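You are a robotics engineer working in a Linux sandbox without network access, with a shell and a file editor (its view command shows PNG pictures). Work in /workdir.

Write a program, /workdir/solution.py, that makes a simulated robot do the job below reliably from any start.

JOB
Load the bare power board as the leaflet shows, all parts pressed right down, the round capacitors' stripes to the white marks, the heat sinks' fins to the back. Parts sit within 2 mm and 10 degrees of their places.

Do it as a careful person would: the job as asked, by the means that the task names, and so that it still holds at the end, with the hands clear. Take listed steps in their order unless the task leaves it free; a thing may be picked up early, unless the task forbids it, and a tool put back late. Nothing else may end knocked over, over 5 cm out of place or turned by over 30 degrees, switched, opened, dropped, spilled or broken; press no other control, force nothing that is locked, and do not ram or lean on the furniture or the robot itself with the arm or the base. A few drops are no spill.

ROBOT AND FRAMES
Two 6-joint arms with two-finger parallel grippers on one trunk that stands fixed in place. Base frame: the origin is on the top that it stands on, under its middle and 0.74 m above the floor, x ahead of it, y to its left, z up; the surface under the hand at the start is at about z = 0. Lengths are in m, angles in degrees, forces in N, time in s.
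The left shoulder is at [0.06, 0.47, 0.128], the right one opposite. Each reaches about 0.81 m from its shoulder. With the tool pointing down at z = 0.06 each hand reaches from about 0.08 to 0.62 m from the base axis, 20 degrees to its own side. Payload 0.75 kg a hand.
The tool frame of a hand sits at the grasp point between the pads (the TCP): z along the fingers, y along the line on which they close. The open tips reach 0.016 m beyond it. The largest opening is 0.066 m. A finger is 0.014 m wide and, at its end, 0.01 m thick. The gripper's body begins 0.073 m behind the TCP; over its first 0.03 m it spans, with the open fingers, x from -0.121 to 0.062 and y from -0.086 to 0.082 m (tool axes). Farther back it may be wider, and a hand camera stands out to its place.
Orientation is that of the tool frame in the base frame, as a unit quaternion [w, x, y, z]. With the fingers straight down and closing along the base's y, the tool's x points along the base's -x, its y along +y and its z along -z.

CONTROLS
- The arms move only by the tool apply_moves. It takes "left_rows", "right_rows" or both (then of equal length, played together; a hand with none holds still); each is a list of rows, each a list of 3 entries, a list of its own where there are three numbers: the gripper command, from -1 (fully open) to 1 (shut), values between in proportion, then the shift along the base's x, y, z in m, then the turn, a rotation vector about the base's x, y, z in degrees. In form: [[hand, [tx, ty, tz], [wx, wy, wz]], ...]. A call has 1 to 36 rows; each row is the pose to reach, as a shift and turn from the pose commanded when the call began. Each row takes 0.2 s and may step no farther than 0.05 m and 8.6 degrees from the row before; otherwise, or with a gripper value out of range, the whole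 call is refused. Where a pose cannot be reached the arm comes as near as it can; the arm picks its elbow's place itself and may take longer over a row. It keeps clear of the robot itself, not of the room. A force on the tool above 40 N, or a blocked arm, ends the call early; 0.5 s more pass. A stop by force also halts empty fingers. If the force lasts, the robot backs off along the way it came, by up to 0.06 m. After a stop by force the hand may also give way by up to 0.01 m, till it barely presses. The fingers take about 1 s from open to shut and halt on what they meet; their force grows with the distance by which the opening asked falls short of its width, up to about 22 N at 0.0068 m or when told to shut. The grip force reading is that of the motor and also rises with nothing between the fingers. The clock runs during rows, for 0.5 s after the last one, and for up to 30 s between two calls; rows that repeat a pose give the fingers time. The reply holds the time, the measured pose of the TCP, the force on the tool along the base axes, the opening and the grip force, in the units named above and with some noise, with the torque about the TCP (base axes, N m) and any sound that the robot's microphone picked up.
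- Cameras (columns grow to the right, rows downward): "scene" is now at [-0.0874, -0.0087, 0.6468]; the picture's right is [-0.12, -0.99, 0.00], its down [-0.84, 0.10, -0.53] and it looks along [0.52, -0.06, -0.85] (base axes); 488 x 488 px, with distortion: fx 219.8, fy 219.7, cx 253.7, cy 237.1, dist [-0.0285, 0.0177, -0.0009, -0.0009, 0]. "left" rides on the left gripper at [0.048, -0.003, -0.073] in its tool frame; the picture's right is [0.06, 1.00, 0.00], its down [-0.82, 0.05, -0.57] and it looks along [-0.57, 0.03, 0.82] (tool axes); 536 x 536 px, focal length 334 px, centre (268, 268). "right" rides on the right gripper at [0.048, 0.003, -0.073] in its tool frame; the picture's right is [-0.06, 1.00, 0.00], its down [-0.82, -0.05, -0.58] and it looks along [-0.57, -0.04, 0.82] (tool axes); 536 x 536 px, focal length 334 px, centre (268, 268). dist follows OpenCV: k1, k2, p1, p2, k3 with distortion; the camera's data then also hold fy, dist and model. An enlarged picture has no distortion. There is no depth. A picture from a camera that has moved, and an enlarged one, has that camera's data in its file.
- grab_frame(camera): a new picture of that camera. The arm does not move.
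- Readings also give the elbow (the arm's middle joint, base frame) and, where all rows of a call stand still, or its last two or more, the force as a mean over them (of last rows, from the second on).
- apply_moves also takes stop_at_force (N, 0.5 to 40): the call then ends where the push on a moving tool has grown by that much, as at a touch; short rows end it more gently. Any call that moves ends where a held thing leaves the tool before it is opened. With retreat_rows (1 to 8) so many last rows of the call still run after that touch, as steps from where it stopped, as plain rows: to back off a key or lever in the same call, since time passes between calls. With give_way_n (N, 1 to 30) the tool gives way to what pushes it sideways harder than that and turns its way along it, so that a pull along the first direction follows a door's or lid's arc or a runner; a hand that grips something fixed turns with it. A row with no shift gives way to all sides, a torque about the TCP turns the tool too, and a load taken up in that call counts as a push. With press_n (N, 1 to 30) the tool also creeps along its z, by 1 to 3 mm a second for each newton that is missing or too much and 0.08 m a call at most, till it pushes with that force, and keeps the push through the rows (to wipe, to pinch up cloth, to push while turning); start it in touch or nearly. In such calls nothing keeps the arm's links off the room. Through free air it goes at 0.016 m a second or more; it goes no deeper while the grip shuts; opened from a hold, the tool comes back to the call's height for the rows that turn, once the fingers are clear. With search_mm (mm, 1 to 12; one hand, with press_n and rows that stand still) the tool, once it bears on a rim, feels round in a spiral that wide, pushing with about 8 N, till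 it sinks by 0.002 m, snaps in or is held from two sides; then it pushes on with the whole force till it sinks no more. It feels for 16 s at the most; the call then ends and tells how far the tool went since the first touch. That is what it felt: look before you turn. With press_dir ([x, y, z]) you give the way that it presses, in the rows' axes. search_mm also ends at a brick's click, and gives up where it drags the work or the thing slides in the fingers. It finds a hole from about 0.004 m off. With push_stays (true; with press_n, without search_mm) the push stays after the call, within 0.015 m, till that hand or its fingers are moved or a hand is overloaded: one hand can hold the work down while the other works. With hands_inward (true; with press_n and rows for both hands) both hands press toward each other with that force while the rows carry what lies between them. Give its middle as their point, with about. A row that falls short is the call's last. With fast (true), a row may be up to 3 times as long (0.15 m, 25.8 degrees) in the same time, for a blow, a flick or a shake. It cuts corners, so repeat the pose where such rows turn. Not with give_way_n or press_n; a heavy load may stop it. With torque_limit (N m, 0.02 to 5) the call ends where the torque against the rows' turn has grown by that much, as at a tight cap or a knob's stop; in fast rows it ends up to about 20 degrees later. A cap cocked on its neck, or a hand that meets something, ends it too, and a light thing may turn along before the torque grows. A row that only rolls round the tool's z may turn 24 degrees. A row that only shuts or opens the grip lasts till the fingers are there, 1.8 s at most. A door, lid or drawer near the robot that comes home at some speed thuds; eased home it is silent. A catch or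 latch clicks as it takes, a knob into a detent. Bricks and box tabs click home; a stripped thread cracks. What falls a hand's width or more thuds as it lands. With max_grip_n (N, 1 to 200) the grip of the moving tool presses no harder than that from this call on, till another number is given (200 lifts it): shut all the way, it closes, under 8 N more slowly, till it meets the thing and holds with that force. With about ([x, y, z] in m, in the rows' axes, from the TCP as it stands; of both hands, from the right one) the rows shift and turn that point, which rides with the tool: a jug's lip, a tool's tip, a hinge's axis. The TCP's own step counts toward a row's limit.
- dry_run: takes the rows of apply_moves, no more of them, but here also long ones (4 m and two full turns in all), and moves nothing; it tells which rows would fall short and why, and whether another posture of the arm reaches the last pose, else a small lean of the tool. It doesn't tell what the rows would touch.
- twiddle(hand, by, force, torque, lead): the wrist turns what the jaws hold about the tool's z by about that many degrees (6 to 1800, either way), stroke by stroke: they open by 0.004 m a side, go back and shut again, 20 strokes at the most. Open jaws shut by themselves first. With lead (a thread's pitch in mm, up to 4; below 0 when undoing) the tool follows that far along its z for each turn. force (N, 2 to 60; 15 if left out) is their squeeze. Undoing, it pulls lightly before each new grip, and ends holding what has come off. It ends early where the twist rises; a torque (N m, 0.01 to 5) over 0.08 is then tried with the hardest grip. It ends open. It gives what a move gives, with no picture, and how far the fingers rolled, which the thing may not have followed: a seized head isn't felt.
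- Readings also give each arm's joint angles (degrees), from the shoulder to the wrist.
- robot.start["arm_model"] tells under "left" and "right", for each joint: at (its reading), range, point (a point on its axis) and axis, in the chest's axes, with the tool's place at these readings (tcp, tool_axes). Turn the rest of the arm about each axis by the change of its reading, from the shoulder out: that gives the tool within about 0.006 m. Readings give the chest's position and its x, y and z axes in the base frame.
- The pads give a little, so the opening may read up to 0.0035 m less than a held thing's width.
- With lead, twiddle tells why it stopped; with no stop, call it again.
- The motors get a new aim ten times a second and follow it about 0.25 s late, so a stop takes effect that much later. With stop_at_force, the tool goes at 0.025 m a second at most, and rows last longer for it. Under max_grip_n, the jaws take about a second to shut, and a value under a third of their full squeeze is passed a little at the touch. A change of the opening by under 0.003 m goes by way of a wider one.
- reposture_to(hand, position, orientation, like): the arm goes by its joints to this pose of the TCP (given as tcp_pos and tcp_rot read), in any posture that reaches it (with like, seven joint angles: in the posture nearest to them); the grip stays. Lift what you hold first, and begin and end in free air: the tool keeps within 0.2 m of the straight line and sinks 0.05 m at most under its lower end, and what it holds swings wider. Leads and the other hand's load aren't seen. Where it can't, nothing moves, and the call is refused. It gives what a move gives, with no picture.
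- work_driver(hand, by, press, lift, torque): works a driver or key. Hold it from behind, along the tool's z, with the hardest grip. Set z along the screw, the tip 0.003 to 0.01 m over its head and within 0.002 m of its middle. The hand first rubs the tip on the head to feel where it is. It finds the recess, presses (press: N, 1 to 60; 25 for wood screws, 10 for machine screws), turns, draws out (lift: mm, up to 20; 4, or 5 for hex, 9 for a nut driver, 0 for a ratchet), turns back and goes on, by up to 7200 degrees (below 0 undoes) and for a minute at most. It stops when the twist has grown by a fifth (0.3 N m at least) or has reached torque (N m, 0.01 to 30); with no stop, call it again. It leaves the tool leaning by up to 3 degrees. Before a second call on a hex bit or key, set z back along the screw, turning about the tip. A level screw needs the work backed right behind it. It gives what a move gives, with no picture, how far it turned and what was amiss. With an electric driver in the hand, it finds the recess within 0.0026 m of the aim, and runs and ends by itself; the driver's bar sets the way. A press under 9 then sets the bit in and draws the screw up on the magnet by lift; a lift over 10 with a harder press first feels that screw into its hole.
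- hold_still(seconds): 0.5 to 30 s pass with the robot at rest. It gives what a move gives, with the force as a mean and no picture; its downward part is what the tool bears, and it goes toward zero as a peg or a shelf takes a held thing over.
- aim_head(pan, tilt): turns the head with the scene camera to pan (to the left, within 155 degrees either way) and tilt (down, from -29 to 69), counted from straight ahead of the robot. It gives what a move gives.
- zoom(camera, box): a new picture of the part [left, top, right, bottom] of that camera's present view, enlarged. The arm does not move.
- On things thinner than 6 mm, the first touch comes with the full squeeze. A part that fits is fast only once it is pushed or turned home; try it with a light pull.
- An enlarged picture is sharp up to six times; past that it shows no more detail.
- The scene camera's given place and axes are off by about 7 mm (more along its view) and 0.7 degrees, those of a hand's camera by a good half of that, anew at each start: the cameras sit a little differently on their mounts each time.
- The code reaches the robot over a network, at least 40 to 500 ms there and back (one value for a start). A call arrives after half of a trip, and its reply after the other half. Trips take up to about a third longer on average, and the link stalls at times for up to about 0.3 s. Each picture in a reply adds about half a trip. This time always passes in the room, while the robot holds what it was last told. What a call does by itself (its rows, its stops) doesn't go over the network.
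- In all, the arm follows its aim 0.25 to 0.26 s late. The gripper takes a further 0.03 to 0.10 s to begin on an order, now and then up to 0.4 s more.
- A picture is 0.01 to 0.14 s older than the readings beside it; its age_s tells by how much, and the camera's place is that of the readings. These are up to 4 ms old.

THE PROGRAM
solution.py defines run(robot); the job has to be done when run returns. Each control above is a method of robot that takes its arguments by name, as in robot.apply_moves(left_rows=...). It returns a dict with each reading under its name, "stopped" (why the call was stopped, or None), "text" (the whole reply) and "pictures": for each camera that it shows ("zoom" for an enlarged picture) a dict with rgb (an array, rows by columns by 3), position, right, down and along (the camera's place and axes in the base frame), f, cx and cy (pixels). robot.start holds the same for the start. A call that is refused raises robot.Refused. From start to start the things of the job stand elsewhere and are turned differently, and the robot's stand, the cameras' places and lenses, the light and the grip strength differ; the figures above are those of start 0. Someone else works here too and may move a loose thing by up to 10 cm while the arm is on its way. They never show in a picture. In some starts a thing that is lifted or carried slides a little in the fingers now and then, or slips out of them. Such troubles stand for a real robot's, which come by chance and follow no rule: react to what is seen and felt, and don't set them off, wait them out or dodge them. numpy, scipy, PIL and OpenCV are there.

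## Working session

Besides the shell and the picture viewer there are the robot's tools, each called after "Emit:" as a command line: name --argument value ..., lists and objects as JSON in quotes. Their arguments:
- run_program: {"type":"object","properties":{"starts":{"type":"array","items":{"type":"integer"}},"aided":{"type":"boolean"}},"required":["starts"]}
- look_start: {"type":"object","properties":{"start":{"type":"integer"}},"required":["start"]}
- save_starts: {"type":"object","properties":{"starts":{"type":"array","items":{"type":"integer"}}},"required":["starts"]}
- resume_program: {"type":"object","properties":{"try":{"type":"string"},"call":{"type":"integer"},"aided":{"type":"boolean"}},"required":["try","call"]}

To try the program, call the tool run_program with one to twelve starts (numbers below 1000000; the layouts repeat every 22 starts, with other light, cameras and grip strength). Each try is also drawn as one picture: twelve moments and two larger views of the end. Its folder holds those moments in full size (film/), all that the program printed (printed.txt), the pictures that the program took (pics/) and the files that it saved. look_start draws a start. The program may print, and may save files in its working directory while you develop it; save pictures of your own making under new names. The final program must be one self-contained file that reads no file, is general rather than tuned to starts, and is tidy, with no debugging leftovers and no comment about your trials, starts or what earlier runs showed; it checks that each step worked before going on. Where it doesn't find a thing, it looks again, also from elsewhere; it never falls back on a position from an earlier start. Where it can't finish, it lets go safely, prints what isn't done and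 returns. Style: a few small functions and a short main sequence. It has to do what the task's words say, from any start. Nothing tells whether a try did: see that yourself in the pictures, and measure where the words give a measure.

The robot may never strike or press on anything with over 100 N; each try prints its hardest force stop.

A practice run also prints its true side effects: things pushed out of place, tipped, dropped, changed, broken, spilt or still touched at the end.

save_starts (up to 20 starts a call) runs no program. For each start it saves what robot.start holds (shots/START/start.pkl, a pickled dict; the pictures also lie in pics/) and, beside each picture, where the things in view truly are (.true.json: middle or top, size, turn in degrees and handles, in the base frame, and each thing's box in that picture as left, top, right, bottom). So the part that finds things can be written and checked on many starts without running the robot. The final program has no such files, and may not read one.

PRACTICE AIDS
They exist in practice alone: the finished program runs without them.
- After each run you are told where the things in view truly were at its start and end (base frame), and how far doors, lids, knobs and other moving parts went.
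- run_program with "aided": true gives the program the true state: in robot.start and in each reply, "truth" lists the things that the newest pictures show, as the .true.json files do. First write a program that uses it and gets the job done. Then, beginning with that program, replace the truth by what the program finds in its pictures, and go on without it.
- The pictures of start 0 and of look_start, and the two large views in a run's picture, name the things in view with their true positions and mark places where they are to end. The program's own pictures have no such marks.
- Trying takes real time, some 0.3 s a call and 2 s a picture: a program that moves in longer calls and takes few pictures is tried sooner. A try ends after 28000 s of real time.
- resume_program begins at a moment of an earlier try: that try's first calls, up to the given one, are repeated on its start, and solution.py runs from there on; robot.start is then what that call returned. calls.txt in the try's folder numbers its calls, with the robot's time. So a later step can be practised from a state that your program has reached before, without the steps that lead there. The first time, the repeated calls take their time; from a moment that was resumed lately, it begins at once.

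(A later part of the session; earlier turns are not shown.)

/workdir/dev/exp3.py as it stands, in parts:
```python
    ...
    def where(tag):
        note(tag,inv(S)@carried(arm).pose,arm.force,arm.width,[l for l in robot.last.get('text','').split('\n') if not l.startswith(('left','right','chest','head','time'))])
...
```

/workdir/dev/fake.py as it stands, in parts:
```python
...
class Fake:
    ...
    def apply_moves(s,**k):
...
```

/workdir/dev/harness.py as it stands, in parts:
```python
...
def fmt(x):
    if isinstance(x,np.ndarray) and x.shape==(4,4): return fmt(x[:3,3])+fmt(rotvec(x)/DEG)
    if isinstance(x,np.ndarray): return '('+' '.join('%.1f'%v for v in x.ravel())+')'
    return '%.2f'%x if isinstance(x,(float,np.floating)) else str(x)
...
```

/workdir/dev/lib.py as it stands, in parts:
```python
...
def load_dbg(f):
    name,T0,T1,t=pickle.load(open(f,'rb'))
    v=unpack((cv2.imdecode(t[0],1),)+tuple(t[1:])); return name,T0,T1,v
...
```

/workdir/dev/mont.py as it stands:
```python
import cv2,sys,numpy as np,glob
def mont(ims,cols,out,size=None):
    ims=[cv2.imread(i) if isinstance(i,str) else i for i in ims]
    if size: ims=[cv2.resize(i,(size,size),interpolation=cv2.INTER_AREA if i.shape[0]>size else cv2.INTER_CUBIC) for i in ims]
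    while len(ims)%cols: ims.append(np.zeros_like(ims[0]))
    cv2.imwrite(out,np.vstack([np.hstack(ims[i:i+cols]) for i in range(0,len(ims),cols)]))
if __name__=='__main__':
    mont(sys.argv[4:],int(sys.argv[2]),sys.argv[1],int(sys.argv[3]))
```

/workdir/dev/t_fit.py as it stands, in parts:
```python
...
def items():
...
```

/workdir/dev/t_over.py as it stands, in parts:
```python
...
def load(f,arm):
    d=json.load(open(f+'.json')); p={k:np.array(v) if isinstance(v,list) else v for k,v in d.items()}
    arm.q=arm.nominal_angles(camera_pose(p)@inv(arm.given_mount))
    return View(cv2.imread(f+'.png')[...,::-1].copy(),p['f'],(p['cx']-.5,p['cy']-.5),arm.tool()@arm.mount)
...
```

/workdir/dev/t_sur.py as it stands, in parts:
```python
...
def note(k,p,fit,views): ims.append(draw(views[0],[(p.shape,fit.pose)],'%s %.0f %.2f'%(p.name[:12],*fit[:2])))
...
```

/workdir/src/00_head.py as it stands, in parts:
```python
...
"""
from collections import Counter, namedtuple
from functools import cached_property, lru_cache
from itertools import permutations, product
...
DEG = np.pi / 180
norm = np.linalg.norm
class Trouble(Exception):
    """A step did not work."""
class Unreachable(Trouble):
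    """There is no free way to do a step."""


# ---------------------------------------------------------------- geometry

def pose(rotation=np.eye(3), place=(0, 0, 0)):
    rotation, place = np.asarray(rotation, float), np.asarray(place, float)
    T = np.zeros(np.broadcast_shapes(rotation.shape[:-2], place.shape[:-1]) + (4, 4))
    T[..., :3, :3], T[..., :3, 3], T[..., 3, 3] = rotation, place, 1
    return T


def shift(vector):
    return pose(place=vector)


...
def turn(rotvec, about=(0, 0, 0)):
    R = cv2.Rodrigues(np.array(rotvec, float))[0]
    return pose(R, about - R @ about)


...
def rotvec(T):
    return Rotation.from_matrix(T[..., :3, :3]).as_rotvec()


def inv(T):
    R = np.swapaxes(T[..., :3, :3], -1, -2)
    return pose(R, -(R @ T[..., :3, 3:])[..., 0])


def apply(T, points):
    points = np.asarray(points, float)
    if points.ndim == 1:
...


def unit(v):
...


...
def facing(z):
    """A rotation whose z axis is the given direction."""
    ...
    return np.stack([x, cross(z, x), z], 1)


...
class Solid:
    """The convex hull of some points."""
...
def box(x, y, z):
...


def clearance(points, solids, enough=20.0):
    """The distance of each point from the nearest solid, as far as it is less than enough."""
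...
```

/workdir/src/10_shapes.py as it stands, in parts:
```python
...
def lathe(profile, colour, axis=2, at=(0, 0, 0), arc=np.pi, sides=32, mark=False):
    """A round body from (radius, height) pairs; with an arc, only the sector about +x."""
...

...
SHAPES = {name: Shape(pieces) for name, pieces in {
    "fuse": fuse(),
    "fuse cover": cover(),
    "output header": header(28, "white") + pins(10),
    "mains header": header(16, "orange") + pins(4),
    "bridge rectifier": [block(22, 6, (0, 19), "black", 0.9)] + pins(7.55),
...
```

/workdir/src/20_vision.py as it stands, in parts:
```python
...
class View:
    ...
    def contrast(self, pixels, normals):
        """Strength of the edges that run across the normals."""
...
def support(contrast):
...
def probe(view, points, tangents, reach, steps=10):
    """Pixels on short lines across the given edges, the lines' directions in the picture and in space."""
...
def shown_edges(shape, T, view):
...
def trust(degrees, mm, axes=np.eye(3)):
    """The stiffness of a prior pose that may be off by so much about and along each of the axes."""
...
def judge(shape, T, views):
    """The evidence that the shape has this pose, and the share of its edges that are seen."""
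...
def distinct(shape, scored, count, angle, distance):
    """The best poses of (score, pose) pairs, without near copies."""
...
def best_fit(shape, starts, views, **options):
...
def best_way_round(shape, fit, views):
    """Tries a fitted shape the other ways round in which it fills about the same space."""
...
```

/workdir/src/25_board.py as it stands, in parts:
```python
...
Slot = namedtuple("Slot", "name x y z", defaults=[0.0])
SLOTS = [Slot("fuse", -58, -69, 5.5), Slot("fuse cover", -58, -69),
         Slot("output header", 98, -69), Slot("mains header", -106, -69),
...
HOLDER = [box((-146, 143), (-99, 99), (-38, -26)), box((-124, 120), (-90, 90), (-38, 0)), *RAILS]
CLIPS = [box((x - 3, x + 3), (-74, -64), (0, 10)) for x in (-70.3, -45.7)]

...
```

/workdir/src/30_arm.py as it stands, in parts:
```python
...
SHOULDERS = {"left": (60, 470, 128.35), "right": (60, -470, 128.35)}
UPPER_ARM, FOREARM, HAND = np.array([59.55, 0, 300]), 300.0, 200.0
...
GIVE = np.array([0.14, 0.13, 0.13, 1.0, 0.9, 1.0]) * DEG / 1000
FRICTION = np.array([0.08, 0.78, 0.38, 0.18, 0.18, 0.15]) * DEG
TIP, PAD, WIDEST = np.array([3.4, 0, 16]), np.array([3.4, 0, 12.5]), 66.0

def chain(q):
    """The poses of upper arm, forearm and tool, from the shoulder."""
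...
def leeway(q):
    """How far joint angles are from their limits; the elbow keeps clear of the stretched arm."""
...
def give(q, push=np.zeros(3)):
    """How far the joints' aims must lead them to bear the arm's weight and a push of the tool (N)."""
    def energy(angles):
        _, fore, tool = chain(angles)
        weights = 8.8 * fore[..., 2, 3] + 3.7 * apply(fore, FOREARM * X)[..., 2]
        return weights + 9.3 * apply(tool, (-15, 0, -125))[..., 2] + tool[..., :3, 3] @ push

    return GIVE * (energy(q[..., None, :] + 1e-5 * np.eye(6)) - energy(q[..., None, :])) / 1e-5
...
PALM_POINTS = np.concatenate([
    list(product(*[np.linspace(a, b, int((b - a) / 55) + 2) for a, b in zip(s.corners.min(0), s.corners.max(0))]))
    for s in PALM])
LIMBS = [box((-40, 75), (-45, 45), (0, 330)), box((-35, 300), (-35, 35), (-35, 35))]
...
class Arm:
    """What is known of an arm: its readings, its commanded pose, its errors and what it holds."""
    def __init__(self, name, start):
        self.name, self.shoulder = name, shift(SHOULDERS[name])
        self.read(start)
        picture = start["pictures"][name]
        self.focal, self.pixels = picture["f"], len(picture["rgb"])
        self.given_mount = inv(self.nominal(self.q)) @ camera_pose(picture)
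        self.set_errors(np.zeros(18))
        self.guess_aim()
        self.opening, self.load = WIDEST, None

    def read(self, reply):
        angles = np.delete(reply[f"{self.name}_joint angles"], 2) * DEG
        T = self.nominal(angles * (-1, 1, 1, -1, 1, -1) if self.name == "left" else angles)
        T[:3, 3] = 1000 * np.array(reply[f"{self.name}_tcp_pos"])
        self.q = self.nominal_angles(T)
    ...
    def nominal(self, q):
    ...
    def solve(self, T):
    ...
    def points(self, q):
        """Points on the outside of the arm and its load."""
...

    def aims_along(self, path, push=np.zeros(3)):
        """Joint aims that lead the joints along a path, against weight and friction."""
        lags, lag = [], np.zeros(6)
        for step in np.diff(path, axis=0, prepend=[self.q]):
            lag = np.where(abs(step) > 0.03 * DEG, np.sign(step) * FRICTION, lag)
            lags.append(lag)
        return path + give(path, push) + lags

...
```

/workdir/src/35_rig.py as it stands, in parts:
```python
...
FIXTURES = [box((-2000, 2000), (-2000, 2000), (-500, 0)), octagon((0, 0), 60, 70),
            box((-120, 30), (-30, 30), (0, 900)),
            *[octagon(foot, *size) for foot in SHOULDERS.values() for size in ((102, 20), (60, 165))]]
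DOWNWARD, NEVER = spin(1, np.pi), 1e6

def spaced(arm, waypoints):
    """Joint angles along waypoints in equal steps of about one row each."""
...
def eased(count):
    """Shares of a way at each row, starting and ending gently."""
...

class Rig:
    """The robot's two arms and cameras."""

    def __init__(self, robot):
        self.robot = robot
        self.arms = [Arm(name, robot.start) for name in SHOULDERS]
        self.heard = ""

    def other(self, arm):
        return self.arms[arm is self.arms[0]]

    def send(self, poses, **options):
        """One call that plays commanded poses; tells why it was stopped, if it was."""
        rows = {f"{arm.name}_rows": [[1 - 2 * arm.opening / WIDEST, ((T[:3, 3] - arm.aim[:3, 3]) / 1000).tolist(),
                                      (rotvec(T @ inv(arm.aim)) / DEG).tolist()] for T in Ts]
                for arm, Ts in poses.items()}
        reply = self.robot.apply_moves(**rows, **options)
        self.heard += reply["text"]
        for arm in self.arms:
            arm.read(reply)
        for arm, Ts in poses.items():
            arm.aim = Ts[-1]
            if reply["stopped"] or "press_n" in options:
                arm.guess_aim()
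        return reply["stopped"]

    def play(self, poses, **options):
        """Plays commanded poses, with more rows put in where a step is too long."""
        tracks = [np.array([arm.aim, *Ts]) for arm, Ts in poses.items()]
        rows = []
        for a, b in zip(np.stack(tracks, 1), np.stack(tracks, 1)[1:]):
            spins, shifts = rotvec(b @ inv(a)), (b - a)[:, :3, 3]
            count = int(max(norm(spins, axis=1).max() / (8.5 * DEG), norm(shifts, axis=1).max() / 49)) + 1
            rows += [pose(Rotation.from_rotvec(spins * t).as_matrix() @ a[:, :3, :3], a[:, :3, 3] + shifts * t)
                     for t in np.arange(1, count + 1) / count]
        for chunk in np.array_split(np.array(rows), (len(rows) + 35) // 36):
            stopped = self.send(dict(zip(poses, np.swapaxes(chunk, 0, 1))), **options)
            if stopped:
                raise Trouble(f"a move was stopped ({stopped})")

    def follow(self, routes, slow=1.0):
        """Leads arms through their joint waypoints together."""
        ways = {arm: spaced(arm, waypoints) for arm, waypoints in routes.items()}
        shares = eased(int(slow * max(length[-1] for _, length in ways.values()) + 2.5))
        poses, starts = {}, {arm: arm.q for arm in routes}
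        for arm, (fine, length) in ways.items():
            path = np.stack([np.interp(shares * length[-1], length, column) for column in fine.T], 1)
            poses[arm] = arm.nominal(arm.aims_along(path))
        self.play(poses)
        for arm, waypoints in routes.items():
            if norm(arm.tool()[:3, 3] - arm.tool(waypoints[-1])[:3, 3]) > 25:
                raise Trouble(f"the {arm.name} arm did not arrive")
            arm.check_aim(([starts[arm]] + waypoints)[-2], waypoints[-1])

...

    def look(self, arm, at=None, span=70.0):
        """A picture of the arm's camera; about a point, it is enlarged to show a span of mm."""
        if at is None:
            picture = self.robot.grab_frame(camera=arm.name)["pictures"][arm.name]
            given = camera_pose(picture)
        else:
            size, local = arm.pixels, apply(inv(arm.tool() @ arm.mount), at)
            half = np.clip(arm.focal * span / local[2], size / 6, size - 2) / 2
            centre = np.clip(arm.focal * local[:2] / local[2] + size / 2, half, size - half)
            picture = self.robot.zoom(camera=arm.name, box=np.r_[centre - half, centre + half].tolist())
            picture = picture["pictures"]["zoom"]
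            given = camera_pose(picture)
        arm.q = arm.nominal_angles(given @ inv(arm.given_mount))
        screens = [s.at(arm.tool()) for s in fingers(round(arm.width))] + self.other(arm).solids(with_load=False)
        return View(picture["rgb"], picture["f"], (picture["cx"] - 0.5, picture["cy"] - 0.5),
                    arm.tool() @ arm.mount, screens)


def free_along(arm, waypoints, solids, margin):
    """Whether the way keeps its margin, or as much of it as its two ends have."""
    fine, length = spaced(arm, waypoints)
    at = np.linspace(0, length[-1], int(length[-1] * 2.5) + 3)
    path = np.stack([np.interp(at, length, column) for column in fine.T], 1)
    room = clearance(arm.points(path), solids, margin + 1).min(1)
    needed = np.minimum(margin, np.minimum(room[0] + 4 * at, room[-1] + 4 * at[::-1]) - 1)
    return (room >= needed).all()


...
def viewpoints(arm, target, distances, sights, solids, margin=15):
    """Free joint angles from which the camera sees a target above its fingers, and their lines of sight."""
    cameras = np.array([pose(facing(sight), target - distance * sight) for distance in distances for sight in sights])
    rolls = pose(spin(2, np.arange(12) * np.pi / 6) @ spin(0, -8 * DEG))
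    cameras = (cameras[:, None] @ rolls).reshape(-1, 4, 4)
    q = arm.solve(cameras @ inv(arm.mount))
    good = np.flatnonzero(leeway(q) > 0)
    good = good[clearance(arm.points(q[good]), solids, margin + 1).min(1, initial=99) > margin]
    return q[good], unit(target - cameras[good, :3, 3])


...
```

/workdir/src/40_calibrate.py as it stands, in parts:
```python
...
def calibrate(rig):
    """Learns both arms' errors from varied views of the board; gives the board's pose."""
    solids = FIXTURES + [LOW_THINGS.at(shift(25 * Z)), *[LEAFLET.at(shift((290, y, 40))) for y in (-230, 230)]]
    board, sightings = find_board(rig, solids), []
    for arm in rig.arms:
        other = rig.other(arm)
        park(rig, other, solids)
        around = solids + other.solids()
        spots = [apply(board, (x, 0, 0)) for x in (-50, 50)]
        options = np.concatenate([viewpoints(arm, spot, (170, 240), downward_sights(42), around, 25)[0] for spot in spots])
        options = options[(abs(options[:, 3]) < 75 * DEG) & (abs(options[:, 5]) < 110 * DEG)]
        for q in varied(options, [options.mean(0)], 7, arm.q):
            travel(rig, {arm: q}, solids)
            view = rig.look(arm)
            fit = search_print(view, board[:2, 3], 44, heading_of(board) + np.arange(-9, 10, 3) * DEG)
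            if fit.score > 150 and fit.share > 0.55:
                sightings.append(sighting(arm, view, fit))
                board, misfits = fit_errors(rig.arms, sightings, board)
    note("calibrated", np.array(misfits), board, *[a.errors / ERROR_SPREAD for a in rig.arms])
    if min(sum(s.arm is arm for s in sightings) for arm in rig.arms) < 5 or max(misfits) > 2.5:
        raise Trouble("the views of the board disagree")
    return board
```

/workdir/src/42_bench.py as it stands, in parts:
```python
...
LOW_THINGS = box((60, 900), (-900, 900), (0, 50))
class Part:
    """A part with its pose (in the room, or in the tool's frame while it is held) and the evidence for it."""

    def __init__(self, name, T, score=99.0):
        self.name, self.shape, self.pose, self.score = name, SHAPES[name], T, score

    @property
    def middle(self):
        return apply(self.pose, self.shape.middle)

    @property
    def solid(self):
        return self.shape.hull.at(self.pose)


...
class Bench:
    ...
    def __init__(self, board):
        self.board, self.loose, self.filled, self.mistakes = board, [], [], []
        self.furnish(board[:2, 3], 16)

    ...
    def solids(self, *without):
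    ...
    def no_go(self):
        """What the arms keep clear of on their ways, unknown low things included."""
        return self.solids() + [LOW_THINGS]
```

```bash
cd /workdir; cp -r src dev/src_before_019; python3 - <<'E'
import re
def sub(f,a,b,n=1):
    t=open(f).read(); assert t.count(a)>=1,(f,a); 
    if n==1: assert t.count(a)==1,(f,a,t.count(a))
    open(f,'w').write(t.replace(a,b))
f='src/30_arm.py'
sub(f,'''FRICTION = np.array([0.08, 0.78, 0.38, 0.18, 0.18, 0.15]) * DEG
''','''SAG = np.array([1, 1, 1, 0.7, 0.3, 1])
FRICTION = np.array([0.17, 0.23, 0.2, 0.12, 0.2, 0.1]) * DEG
LOAD_FRICTION = np.array([0, 0.5, 0.5, 0.1, 0.1, 0.1])
''')
sub(f,'''    def energy(angles):
        _, fore, tool = chain(angles)
        weights = 8.8 * fore[..., 2, 3] + 3.7 * apply(fore, FOREARM * X)[..., 2]
        return weights + 9.3 * apply(tool, (-15, 0, -125))[..., 2] + tool[..., :3, 3] @ push
''','''    def energy(angles):
        _, fore, tool = chain(angles)
        weights = 8.3 * fore[..., 2, 3] + 4.2 * apply(fore, FOREARM * X)[..., 2] + 9.3 * apply(tool, (-15, 0, -118))[..., 2]
        return SAG * weights + apply(tool, TIP) @ push
''')
sub(f,'''        self.guess_aim()
        self.opening, self.load = WIDEST, None

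    def read(self, reply):
        angles = np.delete(reply[f"{self.name}_joint angles"], 2) * DEG
''','''        self.guess_aim()
        self.opening, self.load = WIDEST, None

    def read(self, reply):
        self.readings = reply[f"{self.name}_joint angles"]
        angles = np.delete(self.readings, 2) * DEG
''')
t=open(f).read()
t=t[:t.index('    def aims_along')]+'''    def room(self, q, solids, enough):
        """How far the arm and its load keep from the solids, and the hand from its own upper arm."""
        upper, _, tool = chain(q + self.offsets)
        own = clearance(apply(inv(upper) @ tool, PALM_POINTS), LIMBS[:1], enough) + 12
        return np.minimum(clearance(self.points(q), solids, enough).min(-1), own.min(-1))

    def aims_along(self, path, push=np.zeros(3)):
        """Joint aims that lead the joints along a path, against weight and friction."""
        senses, sense, lead = [], np.zeros(6), give(path, push)
        for step in np.diff(path, axis=0, prepend=[self.q]):
            sense = np.where(abs(step) > 0.03 * DEG, np.sign(step), sense)
            senses.append(sense)
        return path + lead + senses * (FRICTION + LOAD_FRICTION * abs(lead))

    def guess_aim(self):
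        """For when the robot has set the commanded pose itself."""
        self.aim, self.aim_known = self.nominal(self.q + give(self.q, -self.force)), False
'''
open(f,'w').write(t)

f='src/35_rig.py'
sub(f,'''DOWNWARD, NEVER''','''KEEP_OUT = [Solid(lathe([(120, 0), (120, 80), (85, 100)], "", at=(*foot[:2], 0), sides=16).corners)
            for foot in SHOULDERS.values()]
DOWNWARD, NEVER''')
t=open(f).read()
a,b=t.index('class Rig:'),t.index('    def play(')
t=t[:a]+'''class Rig:
    """The robot's two arms and cameras."""

    def __init__(self, robot):
        self.robot = robot
        self.arms = [Arm(name, robot.start) for name in SHOULDERS]

    def other(self, arm):
        return self.arms[arm is self.arms[0]]

    def read(self, reply):
        for arm in self.arms:
            arm.read(reply)

    def relax(self, arm):
        """Commands the pose that the arm has: that ends any push and makes the commanded pose known."""
        T = arm.nominal(arm.q + give(arm.q))
        with suppress(self.robot.Refused):
            self.read(self.robot.reposture_to(
                hand=arm.name, position=(T[:3, 3] / 1000).tolist(), like=list(arm.readings),
                orientation=np.roll(Rotation.from_matrix(T[:3, :3]).as_quat(), 1).tolist()))
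            arm.aim, arm.aim_known = T, True

    def send(self, poses, **options):
        """One call that plays commanded poses; tells why it was stopped, if it was."""
        rows = {f"{arm.name}_rows": [[1 - 2 * arm.opening / WIDEST, ((T[:3, 3] - arm.aim[:3, 3]) / 1000).tolist(),
                                      (rotvec(T @ inv(arm.aim)) / DEG).tolist()] for T in Ts]
                for arm, Ts in poses.items()}
        try:
            reply = self.robot.apply_moves(**rows, **options)
        except self.robot.Refused as refusal:
            raise Trouble(f"a move was refused ({refusal})") from None
        self.read(reply)
        note("reply", reply)
        for arm, Ts in poses.items():
            arm.aim = Ts[-1]
        for arm in self.arms if reply["stopped"] else poses if options else []:
            arm.guess_aim()
            self.relax(arm)
        for arm in self.arms:
            if arm.load and arm.width < 0.5:
                part, arm.load = arm.carried, None
                raise Lost(part, "has slipped out of the fingers")
        return reply["stopped"]

'''+t[b:]
a,b=t.index('    def play('),t.index('    def look(')
t=t[:a]+'''    def play(self, poses):
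        """Plays commanded poses, with more rows put in where a step is too long."""
        tracks = np.stack([[arm.aim, *Ts] for arm, Ts in poses.items()], 1)
        rows = []
        for a, b in zip(tracks, tracks[1:]):
            spins, shifts = rotvec(b @ inv(a)), (b - a)[:, :3, 3]
            count = int(max(norm(spins, axis=1).max() / (8.5 * DEG), norm(shifts, axis=1).max() / 49)) + 1
            rows += [pose(Rotation.from_rotvec(spins * t).as_matrix() @ a[:, :3, :3], a[:, :3, 3] + shifts * t)
                     for t in np.arange(1, count + 1) / count]
        for chunk in np.array_split(np.array(rows), (len(rows) + 35) // 36):
            stopped = self.send(dict(zip(poses, np.swapaxes(chunk, 0, 1))))
            if stopped:
                raise Trouble(f"a move was stopped ({stopped})")

    def follow(self, routes):
        """Leads arms through their joint waypoints together."""
        for arm in routes:
            if not arm.aim_known:
                self.relax(arm)
        ways = {arm: spaced(arm, waypoints) for arm, waypoints in routes.items()}
        shares, poses = eased(int(max(length[-1] for _, length in ways.values()) + 2.5)), {}
        for arm, (fine, length) in ways.items():
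            path = np.stack([np.interp(shares * length[-1], length, column) for column in fine.T], 1)
            poses[arm] = arm.nominal(arm.aims_along(path))
        self.play(poses)
        for arm, waypoints in routes.items():
            miss = arm.miss(arm.tool(waypoints[-1]))
            if norm(miss) > 7:
                note("missed", arm.name, miss, arm.q / DEG, waypoints[-1] / DEG)
                self.relax(arm)
            if norm(miss) > 25:
                raise Trouble(f"the {arm.name} arm did not arrive")

    def step(self, arm, T, push=np.zeros(3)):
        """A short straight move of the tool; joints that are nearly there are left alone."""
        here = arm.tool()
        spin_by, shift_by = rotvec(T @ inv(here)), (T - here)[:3, 3]
        count = int(max(norm(shift_by) / 12, norm(spin_by) / (4 * DEG))) + 1
        path = arm.solve(np.array([shift(shift_by * t) @ turn(spin_by * t, here[:3, 3]) @ here for t in eased(count)]))
        if leeway(path).min() < min(leeway(arm.q), 0) - 8 * DEG:
            raise Unreachable(f"a step is out of the {arm.name} arm's reach")
        path = np.where(abs(path - arm.q).max(0) > 0.05 * DEG, path, arm.q)
        self.play({arm: arm.nominal(arm.aims_along(path, push))})

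    def settle(self, arm, T, within, tries):
        """Steps until the finger tips are within a distance (one, or one for each axis) of their place."""
        for _ in range(tries):
            if norm(arm.miss(T) / within) < 1:
                break
            self.step(arm, T)

    def press(self, arm, force, **options):
        """Pushes straight down for a moment."""
        self.send({arm: [arm.aim] * (2 if options else 7)}, press_n=force, press_dir=[0, 0, -1], **options)

    def grip(self, arm, opening):
        """Sets the opening, with the arm aimed where it is so that it does not creep on."""
        arm.opening = float(np.clip(opening, 0, WIDEST))
        self.play({arm: [arm.nominal(arm.q + give(arm.q))]})

'''+t[b:]
t=t.replace("room = clearance(arm.points(path), solids, margin + 1).min(1)","room = arm.room(path, solids, margin + 1)")
t=t.replace("good = good[clearance(arm.points(q[good]), solids, margin + 1).min(1, initial=99) > margin]","good = good[arm.room(q[good], solids, margin + 1) > margin]")
open(f,'w').write(t)

f='src/30_arm.py'
sub(f,'''    @property
    def gap(self):''','''    def miss(self, T):
        """How far the finger tips are from where this pose has them."""
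        return apply(self.tool(), TIP) - apply(T, TIP)

    @property
    def carried(self):
        """The load as it lies in the room."""
        return Part(self.load.name, self.tool() @ self.load.pose)

    @property
    def gap(self):''')
f='src/00_head.py'
sub(f,'''from collections import Counter, namedtuple
''','''from collections import namedtuple
from contextlib import suppress
''')
sub(f,'''    """There is no free way to do a step."""
''','''    """There is no free way to do a step."""


class Lost(Trouble):
    """A part is not where it was thought to be."""

    def __init__(self, part, how):
        super().__init__(f"the {part.name} {how}")
        self.part = part
''')
f='src/25_board.py'
sub(f,'Slot("fuse", -58, -69, 5.5), Slot("fuse cover", -58, -69)','Slot("fuse", -57, -69, 6.1), Slot("fuse cover", -57, -69)')
sub(f,'CLIPS = [box((x - 3, x + 3), (-74, -64), (0, 10)) for x in (-70.3, -45.7)]','CLIPS = [box(x, (-73.5, -64.5), (0, 8.4)) for x in ((-73.5, -66.5), (-47.5, -40.5))]')
f='src/40_calibrate.py'
sub(f,'solids = FIXTURES + [LOW','solids = FIXTURES + KEEP_OUT + [LOW')
f='src/42_bench.py'
sub(f,'return self.solids() + [LOW_THINGS]','return self.solids() + KEEP_OUT + [LOW_THINGS]')
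sub(f,'''        self.board, self.loose, self.filled, self.mistakes = board, [], [], []
''','''        self.board, self.loose, self.filled = board, [], []
        self.mistakes, self.astray = [], {}
''')
E
grep -n "Counter" src/*.py; ls runs/014_start6/dbg | wc -l; ls runs/014_start3/dbg | wc -l
```

```text
268
320
```

```bash
cd /workdir; cat >> src/20_vision.py <<'E'


def promising(shape, poses, moves, view, count):
    """Of all the poses shifted by all the moves, those whose edges lie best on the picture's."""
    scored = []
    for T in poses:
        points, tangents, weights = shown_edges(shape, T, view)
        if len(points):
            lines, normals, ways = probe(view, apply(T, points), tangents @ T[:3, :3].T, 9, 60)
            profiles = cv2.dilate(support(view.contrast(lines, normals[:, None])), np.ones((1, 5)))
            crossings = (ways @ moves.T / 0.15 + 60).round().astype(int).clip(0, 120)
            scores = weights @ (np.take_along_axis(profiles, crossings, 1) - 0.45)
            scored += [(scores[k], shift(moves[k]) @ T) for k in np.argsort(-scores)[:15]]
    return distinct(shape, scored, count, 5 * DEG, 1.5)


def follow_up(shape, T, view, turns, plane, stiffness):
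    """The fit of a shape that is still at a pose, or was turned and then shifted a little in a plane."""
    moves = np.array(list(product(np.arange(-6, 6.1, 0.6), repeat=2))) @ plane
    stayed = best_fit(shape, [T], [view], stiffness=stiffness)
    starts = promising(shape, [turned @ T for turned in turns], moves, view, 5)
    moved = best_fit(shape, [T, *starts], [view], reaches=(1.5, 1.2, 1, 0.8, 0.6, 0.5), stiffness=stiffness)
    return moved if moved.score > stayed.score + 3 else stayed
E
cat > dev/t_follow.py <<'E'
from lib import *
for run in ('017_start6','014_start6','014_start3'):
  for f in sorted(glob.glob(f'/workdir/runs/{run}/dbg/*_inspect.pkl')+glob.glob(f'/workdir/runs/{run}/dbg/*_again.pkl')):
    name,T0,T1,v=load_dbg(f); sh=SHAPES[name]; t=time.process_time()
    if 'inspect' in f: fit=follow_up(sh,T0,v,[turn(a*DEG*Y,PAD) for a in (0,-7,7,-14,14,-22,22,-32,32)],np.array([X,Z]),trust((4,10,4),(3,.7,3)))
    else:
        m=apply(T0,sh.middle); fit=follow_up(sh,T0,v,[turn(a*DEG*Z,m) for a in (0,-6,6)],facing(unit(m-v.eye))[:,:2].T,trust(1.5,1.5))
    t=time.process_time()-t; old=judge(sh,T1,[v]); t2=time.process_time(); b=best_way_round(sh,fit,[v]); t2=time.process_time()-t2
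    d=fit.pose@inv(T1); m=apply(T1,sh.middle); e=b.pose@inv(fit.pose)
    print(run[:3],os.path.basename(f)[:-4],name[:12],'old %.0f %.2f new %.0f %.2f'%(*old,*fit[:2]),fmt(apply(d,m)-m),'%.0f'%(norm(rotvec(d))/DEG),'| way %+.0f %.0f°'%(b.score-fit.score,norm(rotvec(e))/DEG),'t %.1f %.1f'%(t,t2))
E
cd dev; python3 t_follow.py
```

```text
017 0003_again fuse old 39 0.78 new 39 0.78 (-0.0 -0.0 0.0) 0 | way +2 173° t 0.3 0.0
017 0004_inspect fuse old 28 0.71 new 28 0.72 (-0.0 0.0 -0.0) 0 | way +0 0° t 0.3 0.0
017 0005_inspect fuse old 33 0.79 new 33 0.80 (0.0 0.0 -0.0) 0 | way +0 176° t 0.3 0.0
017 0006_inspect fuse old 32 0.81 new 33 0.81 (-0.0 -0.0 -0.0) 0 | way +0 0° t 0.2 0.0
017 0007_inspect fuse old 32 0.81 new 32 0.81 (-0.0 -0.0 -0.0) 0 | way +0 0° t 0.3 0.0
017 0008_inspect fuse old 32 0.82 new 32 0.81 (0.0 -0.0 -0.0) 0 | way +0 0° t 0.3 0.0
017 0009_inspect fuse old 32 0.81 new 32 0.80 (0.0 -0.0 -0.0) 0 | way +1 176° t 0.3 0.0
017 0010_inspect fuse old 32 0.80 new 32 0.81 (0.3 0.0 -0.8) 2 | way +2 176° t 0.2 0.0
017 0011_again fuse old 35 0.77 new 35 0.77 (-0.0 0.0 -0.0) 0 | way +1 175° t 0.2 0.0
017 0014_again fuse cover old 102 0.80 new 102 0.80 (0.0 0.0 -0.0) 0 | way +3 180° t 0.4 0.2
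017 0015_inspect fuse cover old 71 0.72 new 79 0.77 (1.4 -0.1 -2.1) 1 | way +0 180° t 0.4 0.2
017 0016_inspect fuse cover old 72 0.75 new 76 0.77 (1.6 -0.0 -2.2) 2 | way +0 0° t 0.4 0.2
017 0017_again fuse cover old 78 0.79 new 78 0.79 (0.0 0.0 -0.0) 0 | way +1 180° t 0.3 0.2
017 0020_again output heade old 71 0.85 new 71 0.85 (0.0 0.0 -0.0) 0 | way +0 0° t 0.4 0.2
017 0021_inspect output heade old 47 0.75 new 47 0.75 (0.0 -0.0 -0.0) 0 | way +1 180° t 0.4 0.2
017 0022_inspect output heade old 65 0.84 new 66 0.84 (0.0 0.0 -0.1) 0 | way +0 0° t 0.5 0.2
017 0023_again output heade old 59 0.86 new 59 0.86 (0.0 -0.0 -0.0) 0 | way +1 180° t 0.3 0.2
017 0024_inspect output heade old 54 0.87 new 54 0.87 (-0.0 -0.0 0.0) 0 | way +0 0° t 0.3 0.1
017 0025_inspect output heade old 44 0.83 new 48 0.82 (0.1 -0.1 -0.1) 0 | way +0 0° t 0.3 0.2
017 0026_again output heade old 59 0.78 new 59 0.78 (0.0 0.0 0.0) 0 | way +2 180° t 0.3 0.2
017 0027_inspect output heade old 41 0.66 new 69 0.80 (2.5 -0.1 2.5) 26 | way +2 180° t 0.4 0.2
017 0028_inspect output heade old 36 0.59 new 70 0.76 (0.8 -0.0 0.3) 7 | way +1 180° t 0.4 0.2
017 0029_inspect output heade old 76 0.82 new 75 0.81 (-0.0 -0.0 0.0) 0 | way +1 180° t 0.4 0.2
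017 0030_inspect output heade old 64 0.79 new 69 0.82 (0.8 0.5 -1.7) 2 | way +2 180° t 0.4 0.2
017 0031_again output heade old 0 0.36 new -0 0.37 (1.3 -0.2 -0.2) 5 | way +4 180° t 0.3 0.2
017 0034_again mains header old 67 0.85 new 67 0.85 (0.0 -0.0 -0.0) 0 | way +2 178° t 0.3 0.5
017 0035_inspect mains header old 49 0.82 new 49 0.82 (-0.0 -0.0 0.0) 0 | way +0 0° t 0.3 0.5
017 0036_inspect mains header old 52 0.83 new 51 0.84 (-0.1 -0.0 0.2) 2 | way +0 0° t 0.3 0.5
017 0037_again mains header old 41 0.69 new 58 0.84 (-1.0 0.7 0.6) 0 | way +1 180° t 0.3 0.5
014 0099_again line choke old 82 0.78 new 83 0.78 (0.0 0.0 -0.0) 0 | way +0 0° t 0.6 0.4
014 0100_inspect line choke old 75 0.82 new 75 0.82 (-0.0 0.0 0.0) 0 | way +0 0° t 0.6 0.4
014 0101_inspect line choke old 69 0.79 new 69 0.79 (-0.0 0.0 0.0) 0 | way +1 180° t 0.3 0.2
014 0102_again line choke old 61 0.72 new 58 0.71 (0.0 -0.1 0.0) 0 | way +1 180° t 0.2 0.3
014 0103_inspect line choke old 77 0.73 new 77 0.74 (-0.0 -0.0 0.0) 0 | way +2 180° t 0.4 0.3
014 0104_inspect line choke old 77 0.74 new 76 0.74 (-0.0 -0.0 0.0) 0 | way +4 180° t 0.5 0.2
014 0105_inspect line choke old 71 0.73 new 71 0.73 (-0.0 0.0 0.0) 0 | way +1 180° t 0.4 0.2
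014 0106_inspect line choke old 75 0.75 new 74 0.74 (0.0 0.0 -0.0) 0 | way +5 180° t 0.3 0.2
014 0107_again line choke old 75 0.71 new 76 0.72 (-0.0 0.0 -0.0) 0 | way +2 180° t 0.2 0.2
014 0110_again output capac old 66 0.88 new 66 0.88 (0.0 0.0 -0.0) 0 | way +1 1° t 0.2 0.7
014 0111_inspect output capac old 58 0.86 new 58 0.86 (0.1 0.0 -0.1) 0 | way +0 0° t 0.2 0.7
014 0112_inspect output capac old 59 0.86 new 59 0.86 (-0.0 -0.0 0.0) 0 | way +0 0° t 0.2 0.6
014 0113_inspect output capac old 61 0.89 new 61 0.89 (0.0 0.0 0.0) 0 | way +0 0° t 0.2 0.6
014 0114_inspect output capac old 62 0.89 new 63 0.89 (-0.0 -0.0 0.0) 0 | way +0 0° t 0.2 0.6
014 0115_again output capac old 69 0.89 new 68 0.89 (0.0 0.0 -0.0) 0 | way +0 0° t 0.2 0.7
014 0118_again standby tran old 88 0.76 new 89 0.76 (-0.0 0.0 -0.1) 0 | way +3 180° t 0.5 0.8
014 0119_inspect standby tran old 78 0.76 new 79 0.76 (0.0 -0.0 0.1) 1 | way +0 0° t 0.5 0.7
014 0120_inspect standby tran old 66 0.70 new 65 0.70 (0.0 -0.0 -0.0) 0 | way +0 0° t 0.6 0.7
014 0121_inspect standby tran old 71 0.74 new 71 0.74 (-0.0 -0.0 -0.0) 0 | way +0 0° t 0.6 0.7
014 0122_inspect standby tran old 67 0.74 new 67 0.74 (0.0 -0.0 -0.0) 0 | way +0 0° t 0.6 0.8
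014 0123_again standby tran old 97 0.81 new 97 0.81 (0.0 -0.0 0.0) 0 | way +1 180° t 0.5 0.8
014 0126_again main transfo old 115 0.71 new 120 0.73 (-0.1 0.0 -0.0) 1 | way +0 0° t 0.8 0.6
014 0127_inspect main transfo old 110 0.72 new 110 0.72 (-0.0 -0.0 0.0) 0 | way +0 180° t 0.9 0.6
014 0128_inspect main transfo old 127 0.76 new 127 0.76 (0.0 0.0 -0.0) 0 | way +2 180° t 0.8 0.5
014 0129_again main transfo old 131 0.79 new 130 0.78 (0.0 0.1 -0.0) 0 | way +2 180° t 0.7 0.6
014 0130_inspect main transfo old 106 0.72 new 110 0.73 (-0.0 -0.0 0.1) 0 | way +0 0° t 0.9 0.6
014 0131_inspect main transfo old 108 0.75 new 109 0.76 (0.1 0.0 -0.0) 1 | way +0 0° t 0.9 0.6
014 0132_inspect main transfo old 94 0.73 new 95 0.74 (0.0 0.0 -0.0) 0 | way +0 180° t 0.9 0.6
014 0133_inspect main transfo old 95 0.74 new 95 0.74 (0.0 0.0 -0.0) 0 | way +0 0° t 0.9 0.6
014 0134_again main transfo old 124 0.78 new 124 0.79 (0.0 0.0 -0.0) 0 | way +0 180° t 0.8 0.6
014 0088_again bridge recti old 46 0.86 new 46 0.86 (0.0 -0.0 -0.0) 0 | way +0 0° t 0.2 0.1
014 0089_inspect bridge recti old 23 0.80 new 23 0.80 (0.0 0.0 -0.0) 0 | way +0 0° t 0.3 0.1
014 0090_inspect bridge recti old 37 0.84 new 37 0.84 (0.1 0.0 -0.3) 2 | way +1 180° t 0.3 0.1
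014 0091_again bridge recti old 29 0.83 new 28 0.82 (-0.0 -0.2 0.1) 0 | way +2 180° t 0.2 0.1
014 0092_inspect bridge recti old 20 0.68 new 19 0.67 (-0.4 0.1 -0.4) 13 | way +5 93° t 0.2 0.1
014 0093_inspect bridge recti old 28 0.83 new 26 0.82 (0.4 0.0 -1.1) 3 | way +1 180° t 0.2 0.1
014 0094_inspect bridge recti old 23 0.82 new 23 0.82 (-0.0 -0.0 0.0) 0 | way +5 80° t 0.2 0.1
014 0095_inspect bridge recti old 23 0.84 new 23 0.81 (0.5 0.0 -1.2) 4 | way +1 81° t 0.3 0.1
014 0096_again bridge recti old 26 0.76 new 25 0.75 (-0.0 0.0 -0.0) 0 | way +4 88° t 0.2 0.1
014 0099_again relay old 69 0.85 new 69 0.85 (-0.0 -0.0 0.0) 0 | way +0 180° t 0.2 0.4
014 0100_inspect relay old 36 0.83 new 35 0.82 (-0.0 -0.0 -0.0) 0 | way +0 0° t 0.3 0.4
014 0101_inspect relay old 43 0.79 new 40 0.76 (0.1 -0.0 -0.3) 1 | way +3 180° t 0.3 0.4
014 0102_again relay old 47 0.82 new 47 0.82 (-0.0 0.1 -0.0) 0 | way +5 180° t 0.3 0.4
014 0103_inspect relay old 38 0.84 new 38 0.84 (0.0 0.0 -0.0) 0 | way +0 0° t 0.3 0.4
014 0104_inspect relay old 48 0.87 new 49 0.87 (-0.0 -0.0 0.0) 0 | way +0 0° t 0.3 0.4
014 0105_inspect relay old 45 0.87 new 45 0.87 (-0.0 -0.0 0.0) 0 | way +1 179° t 0.3 0.4
014 0106_inspect relay old 41 0.87 new 43 0.88 (-0.1 0.1 0.1) 2 | way +0 0° t 0.3 0.4
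014 0107_again relay old 48 0.77 new 57 0.86 (-0.1 -1.0 -0.8) 0 | way +1 180° t 0.2 0.4
014 0110_again mains capaci old 51 0.83 new 55 0.85 (-0.0 -0.0 0.0) 0 | way +0 180° t 0.3 0.2
014 0111_inspect mains capaci old 45 0.83 new 45 0.83 (-0.0 0.0 -0.0) 0 | way +1 179° t 0.3 0.1
014 0112_inspect mains capaci old 46 0.86 new 45 0.86 (-0.0 0.0 0.0) 0 | way +0 0° t 0.3 0.1
014 0113_inspect mains capaci old 48 0.89 new 48 0.89 (-0.0 -0.0 0.0) 0 | way +0 0° t 0.3 0.2
014 0114_inspect mains capaci old 47 0.89 new 47 0.89 (-0.0 -0.0 0.0) 0 | way +0 0° t 0.3 0.2
014 0115_inspect mains capaci old 44 0.88 new 44 0.88 (-0.0 -0.0 0.0) 0 | way +0 0° t 0.3 0.1
014 0116_inspect mains capaci old 43 0.87 new 43 0.87 (0.0 -0.0 -0.0) 0 | way +0 0° t 0.3 0.1
014 0119_again mains capaci old 70 0.79 new 70 0.79 (-0.0 0.0 0.0) 0 | way +5 180° t 0.3 0.1
014 0120_inspect mains capaci old 55 0.82 new 56 0.82 (-0.0 0.0 0.0) 0 | way +0 0° t 0.3 0.1
014 0121_inspect mains capaci old 73 0.89 new 73 0.89 (-0.0 0.0 0.1) 0 | way +0 0° t 0.3 0.1
014 0122_again mains capaci old 52 0.87 new 51 0.87 (-0.0 0.0 0.0) 0 | way +2 180° t 0.2 0.1
014 0123_inspect mains capaci old 48 0.84 new 47 0.83 (-0.0 0.0 0.0) 0 | way +0 0° t 0.3 0.1
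014 0124_inspect mains capaci old 53 0.89 new 53 0.89 (-0.0 0.0 0.0) 0 | way +0 0° t 0.3 0.1
014 0125_inspect mains capaci old 54 0.90 new 55 0.90 (0.2 0.0 -0.6) 0 | way +0 0° t 0.3 0.1
014 0126_inspect mains capaci old 48 0.86 new 49 0.88 (0.1 0.0 -0.2) 1 | way +0 0° t 0.3 0.1
014 0127_inspect mains capaci old 34 0.82 new 33 0.81 (-0.1 -0.0 0.2) 1 | way +5 180° t 0.3 0.1
014 0128_inspect mains capaci old 48 0.85 new 48 0.85 (0.0 -0.0 -0.0) 0 | way +2 180° t 0.3 0.1
014 0129_again mains capaci old 31 0.82 new 31 0.82 (0.0 0.0 0.0) 0 | way +7 180° t 0.2 0.1
014 0130_inspect mains capaci old -24 0.10 new -21 0.20 (5.4 0.2 -5.6) 8 | way +5 90° t 0.3 0.1
014 0131_inspect mains capaci old -6 0.35 new -4 0.34 (-1.4 -0.1 -0.1) 10 | way +1 180° t 0.3 0.1
014 0132_again mains capaci old -52 0.13 new -53 0.13 (0.0 0.0 -0.0) 0 | way +3 88° t 0.3 0.2
014 0138_again mains capaci old 47 0.84 new 47 0.84 (-0.0 0.0 -0.0) 0 | way +0 0° t 0.2 0.1
014 0139_inspect mains capaci old 44 0.83 new 44 0.83 (-0.0 -0.0 0.0) 0 | way +0 0° t 0.3 0.1
014 0140_inspect mains capaci old 46 0.83 new 46 0.84 (0.0 -0.0 -0.0) 0 | way +0 0° t 0.3 0.1
014 0141_again mains capaci old 57 0.86 new 57 0.85 (-0.1 -0.0 -0.0) 0 | way +3 180° t 0.3 0.1
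014 0142_inspect mains capaci old 49 0.86 new 49 0.86 (-0.0 0.0 0.1) 0 | way +0 0° t 0.3 0.1
014 0143_again mains capaci old 58 0.87 new 58 0.86 (-0.1 -0.0 0.0) 0 | way +3 180° t 0.2 0.1
014 0144_inspect mains capaci old 34 0.78 new 41 0.82 (0.2 0.0 -0.0) 5 | way +0 0° t 0.3 0.1
014 0145_inspect mains capaci old 35 0.84 new 35 0.84 (0.0 0.0 -0.0) 0 | way +0 0° t 0.3 0.1
014 0146_inspect mains capaci old 35 0.86 new 35 0.84 (0.3 0.0 -0.4) 1 | way +0 0° t 0.3 0.1
014 0147_inspect mains capaci old 35 0.81 new 35 0.81 (0.0 -0.0 -0.0) 0 | way +0 0° t 0.3 0.2
014 0148_inspect mains capaci old 41 0.87 new 41 0.87 (-0.0 0.0 -0.0) 1 | way +0 0° t 0.3 0.1
014 0149_inspect mains capaci old 44 0.86 new 44 0.86 (-0.0 0.0 -0.0) 0 | way +0 0° t 0.3 0.2
014 0150_inspect mains capaci old 35 0.80 new 40 0.84 (-0.7 -0.2 1.0) 2 | way +0 0° t 0.3 0.1
014 0151_inspect mains capaci old 40 0.87 new 40 0.87 (0.0 -0.0 0.0) 0 | way +0 0° t 0.3 0.1
014 0152_inspect mains capaci old 44 0.86 new 44 0.86 (0.0 -0.0 -0.0) 0 | way +0 180° t 0.3 0.1
014 0153_inspect mains capaci old 45 0.86 new 46 0.86 (0.0 0.0 -0.0) 0 | way +0 0° t 0.3 0.2
014 0154_inspect mains capaci old 43 0.85 new 43 0.86 (0.0 0.0 -0.1) 1 | way +1 180° t 0.3 0.2
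014 0155_inspect mains capaci old 40 0.83 new 40 0.82 (0.0 -0.0 -0.0) 0 | way +0 0° t 0.3 0.1
014 0156_inspect mains capaci old 43 0.85 new 43 0.85 (0.0 -0.0 -0.0) 0 | way +0 180° t 0.3 0.1
014 0157_inspect mains capaci old 43 0.85 new 43 0.86 (0.0 -0.0 -0.0) 0 | way +0 0° t 0.3 0.1
014 0158_inspect mains capaci old 39 0.83 new 38 0.83 (0.0 0.0 0.0) 0 | way +0 0° t 0.3 0.1
014 0159_inspect mains capaci old 41 0.84 new 42 0.85 (0.0 -0.0 -0.0) 0 | way +1 180° t 0.3 0.1
014 0160_inspect mains capaci old 42 0.85 new 42 0.85 (0.0 0.0 -0.0) 0 | way +1 180° t 0.3 0.1
```

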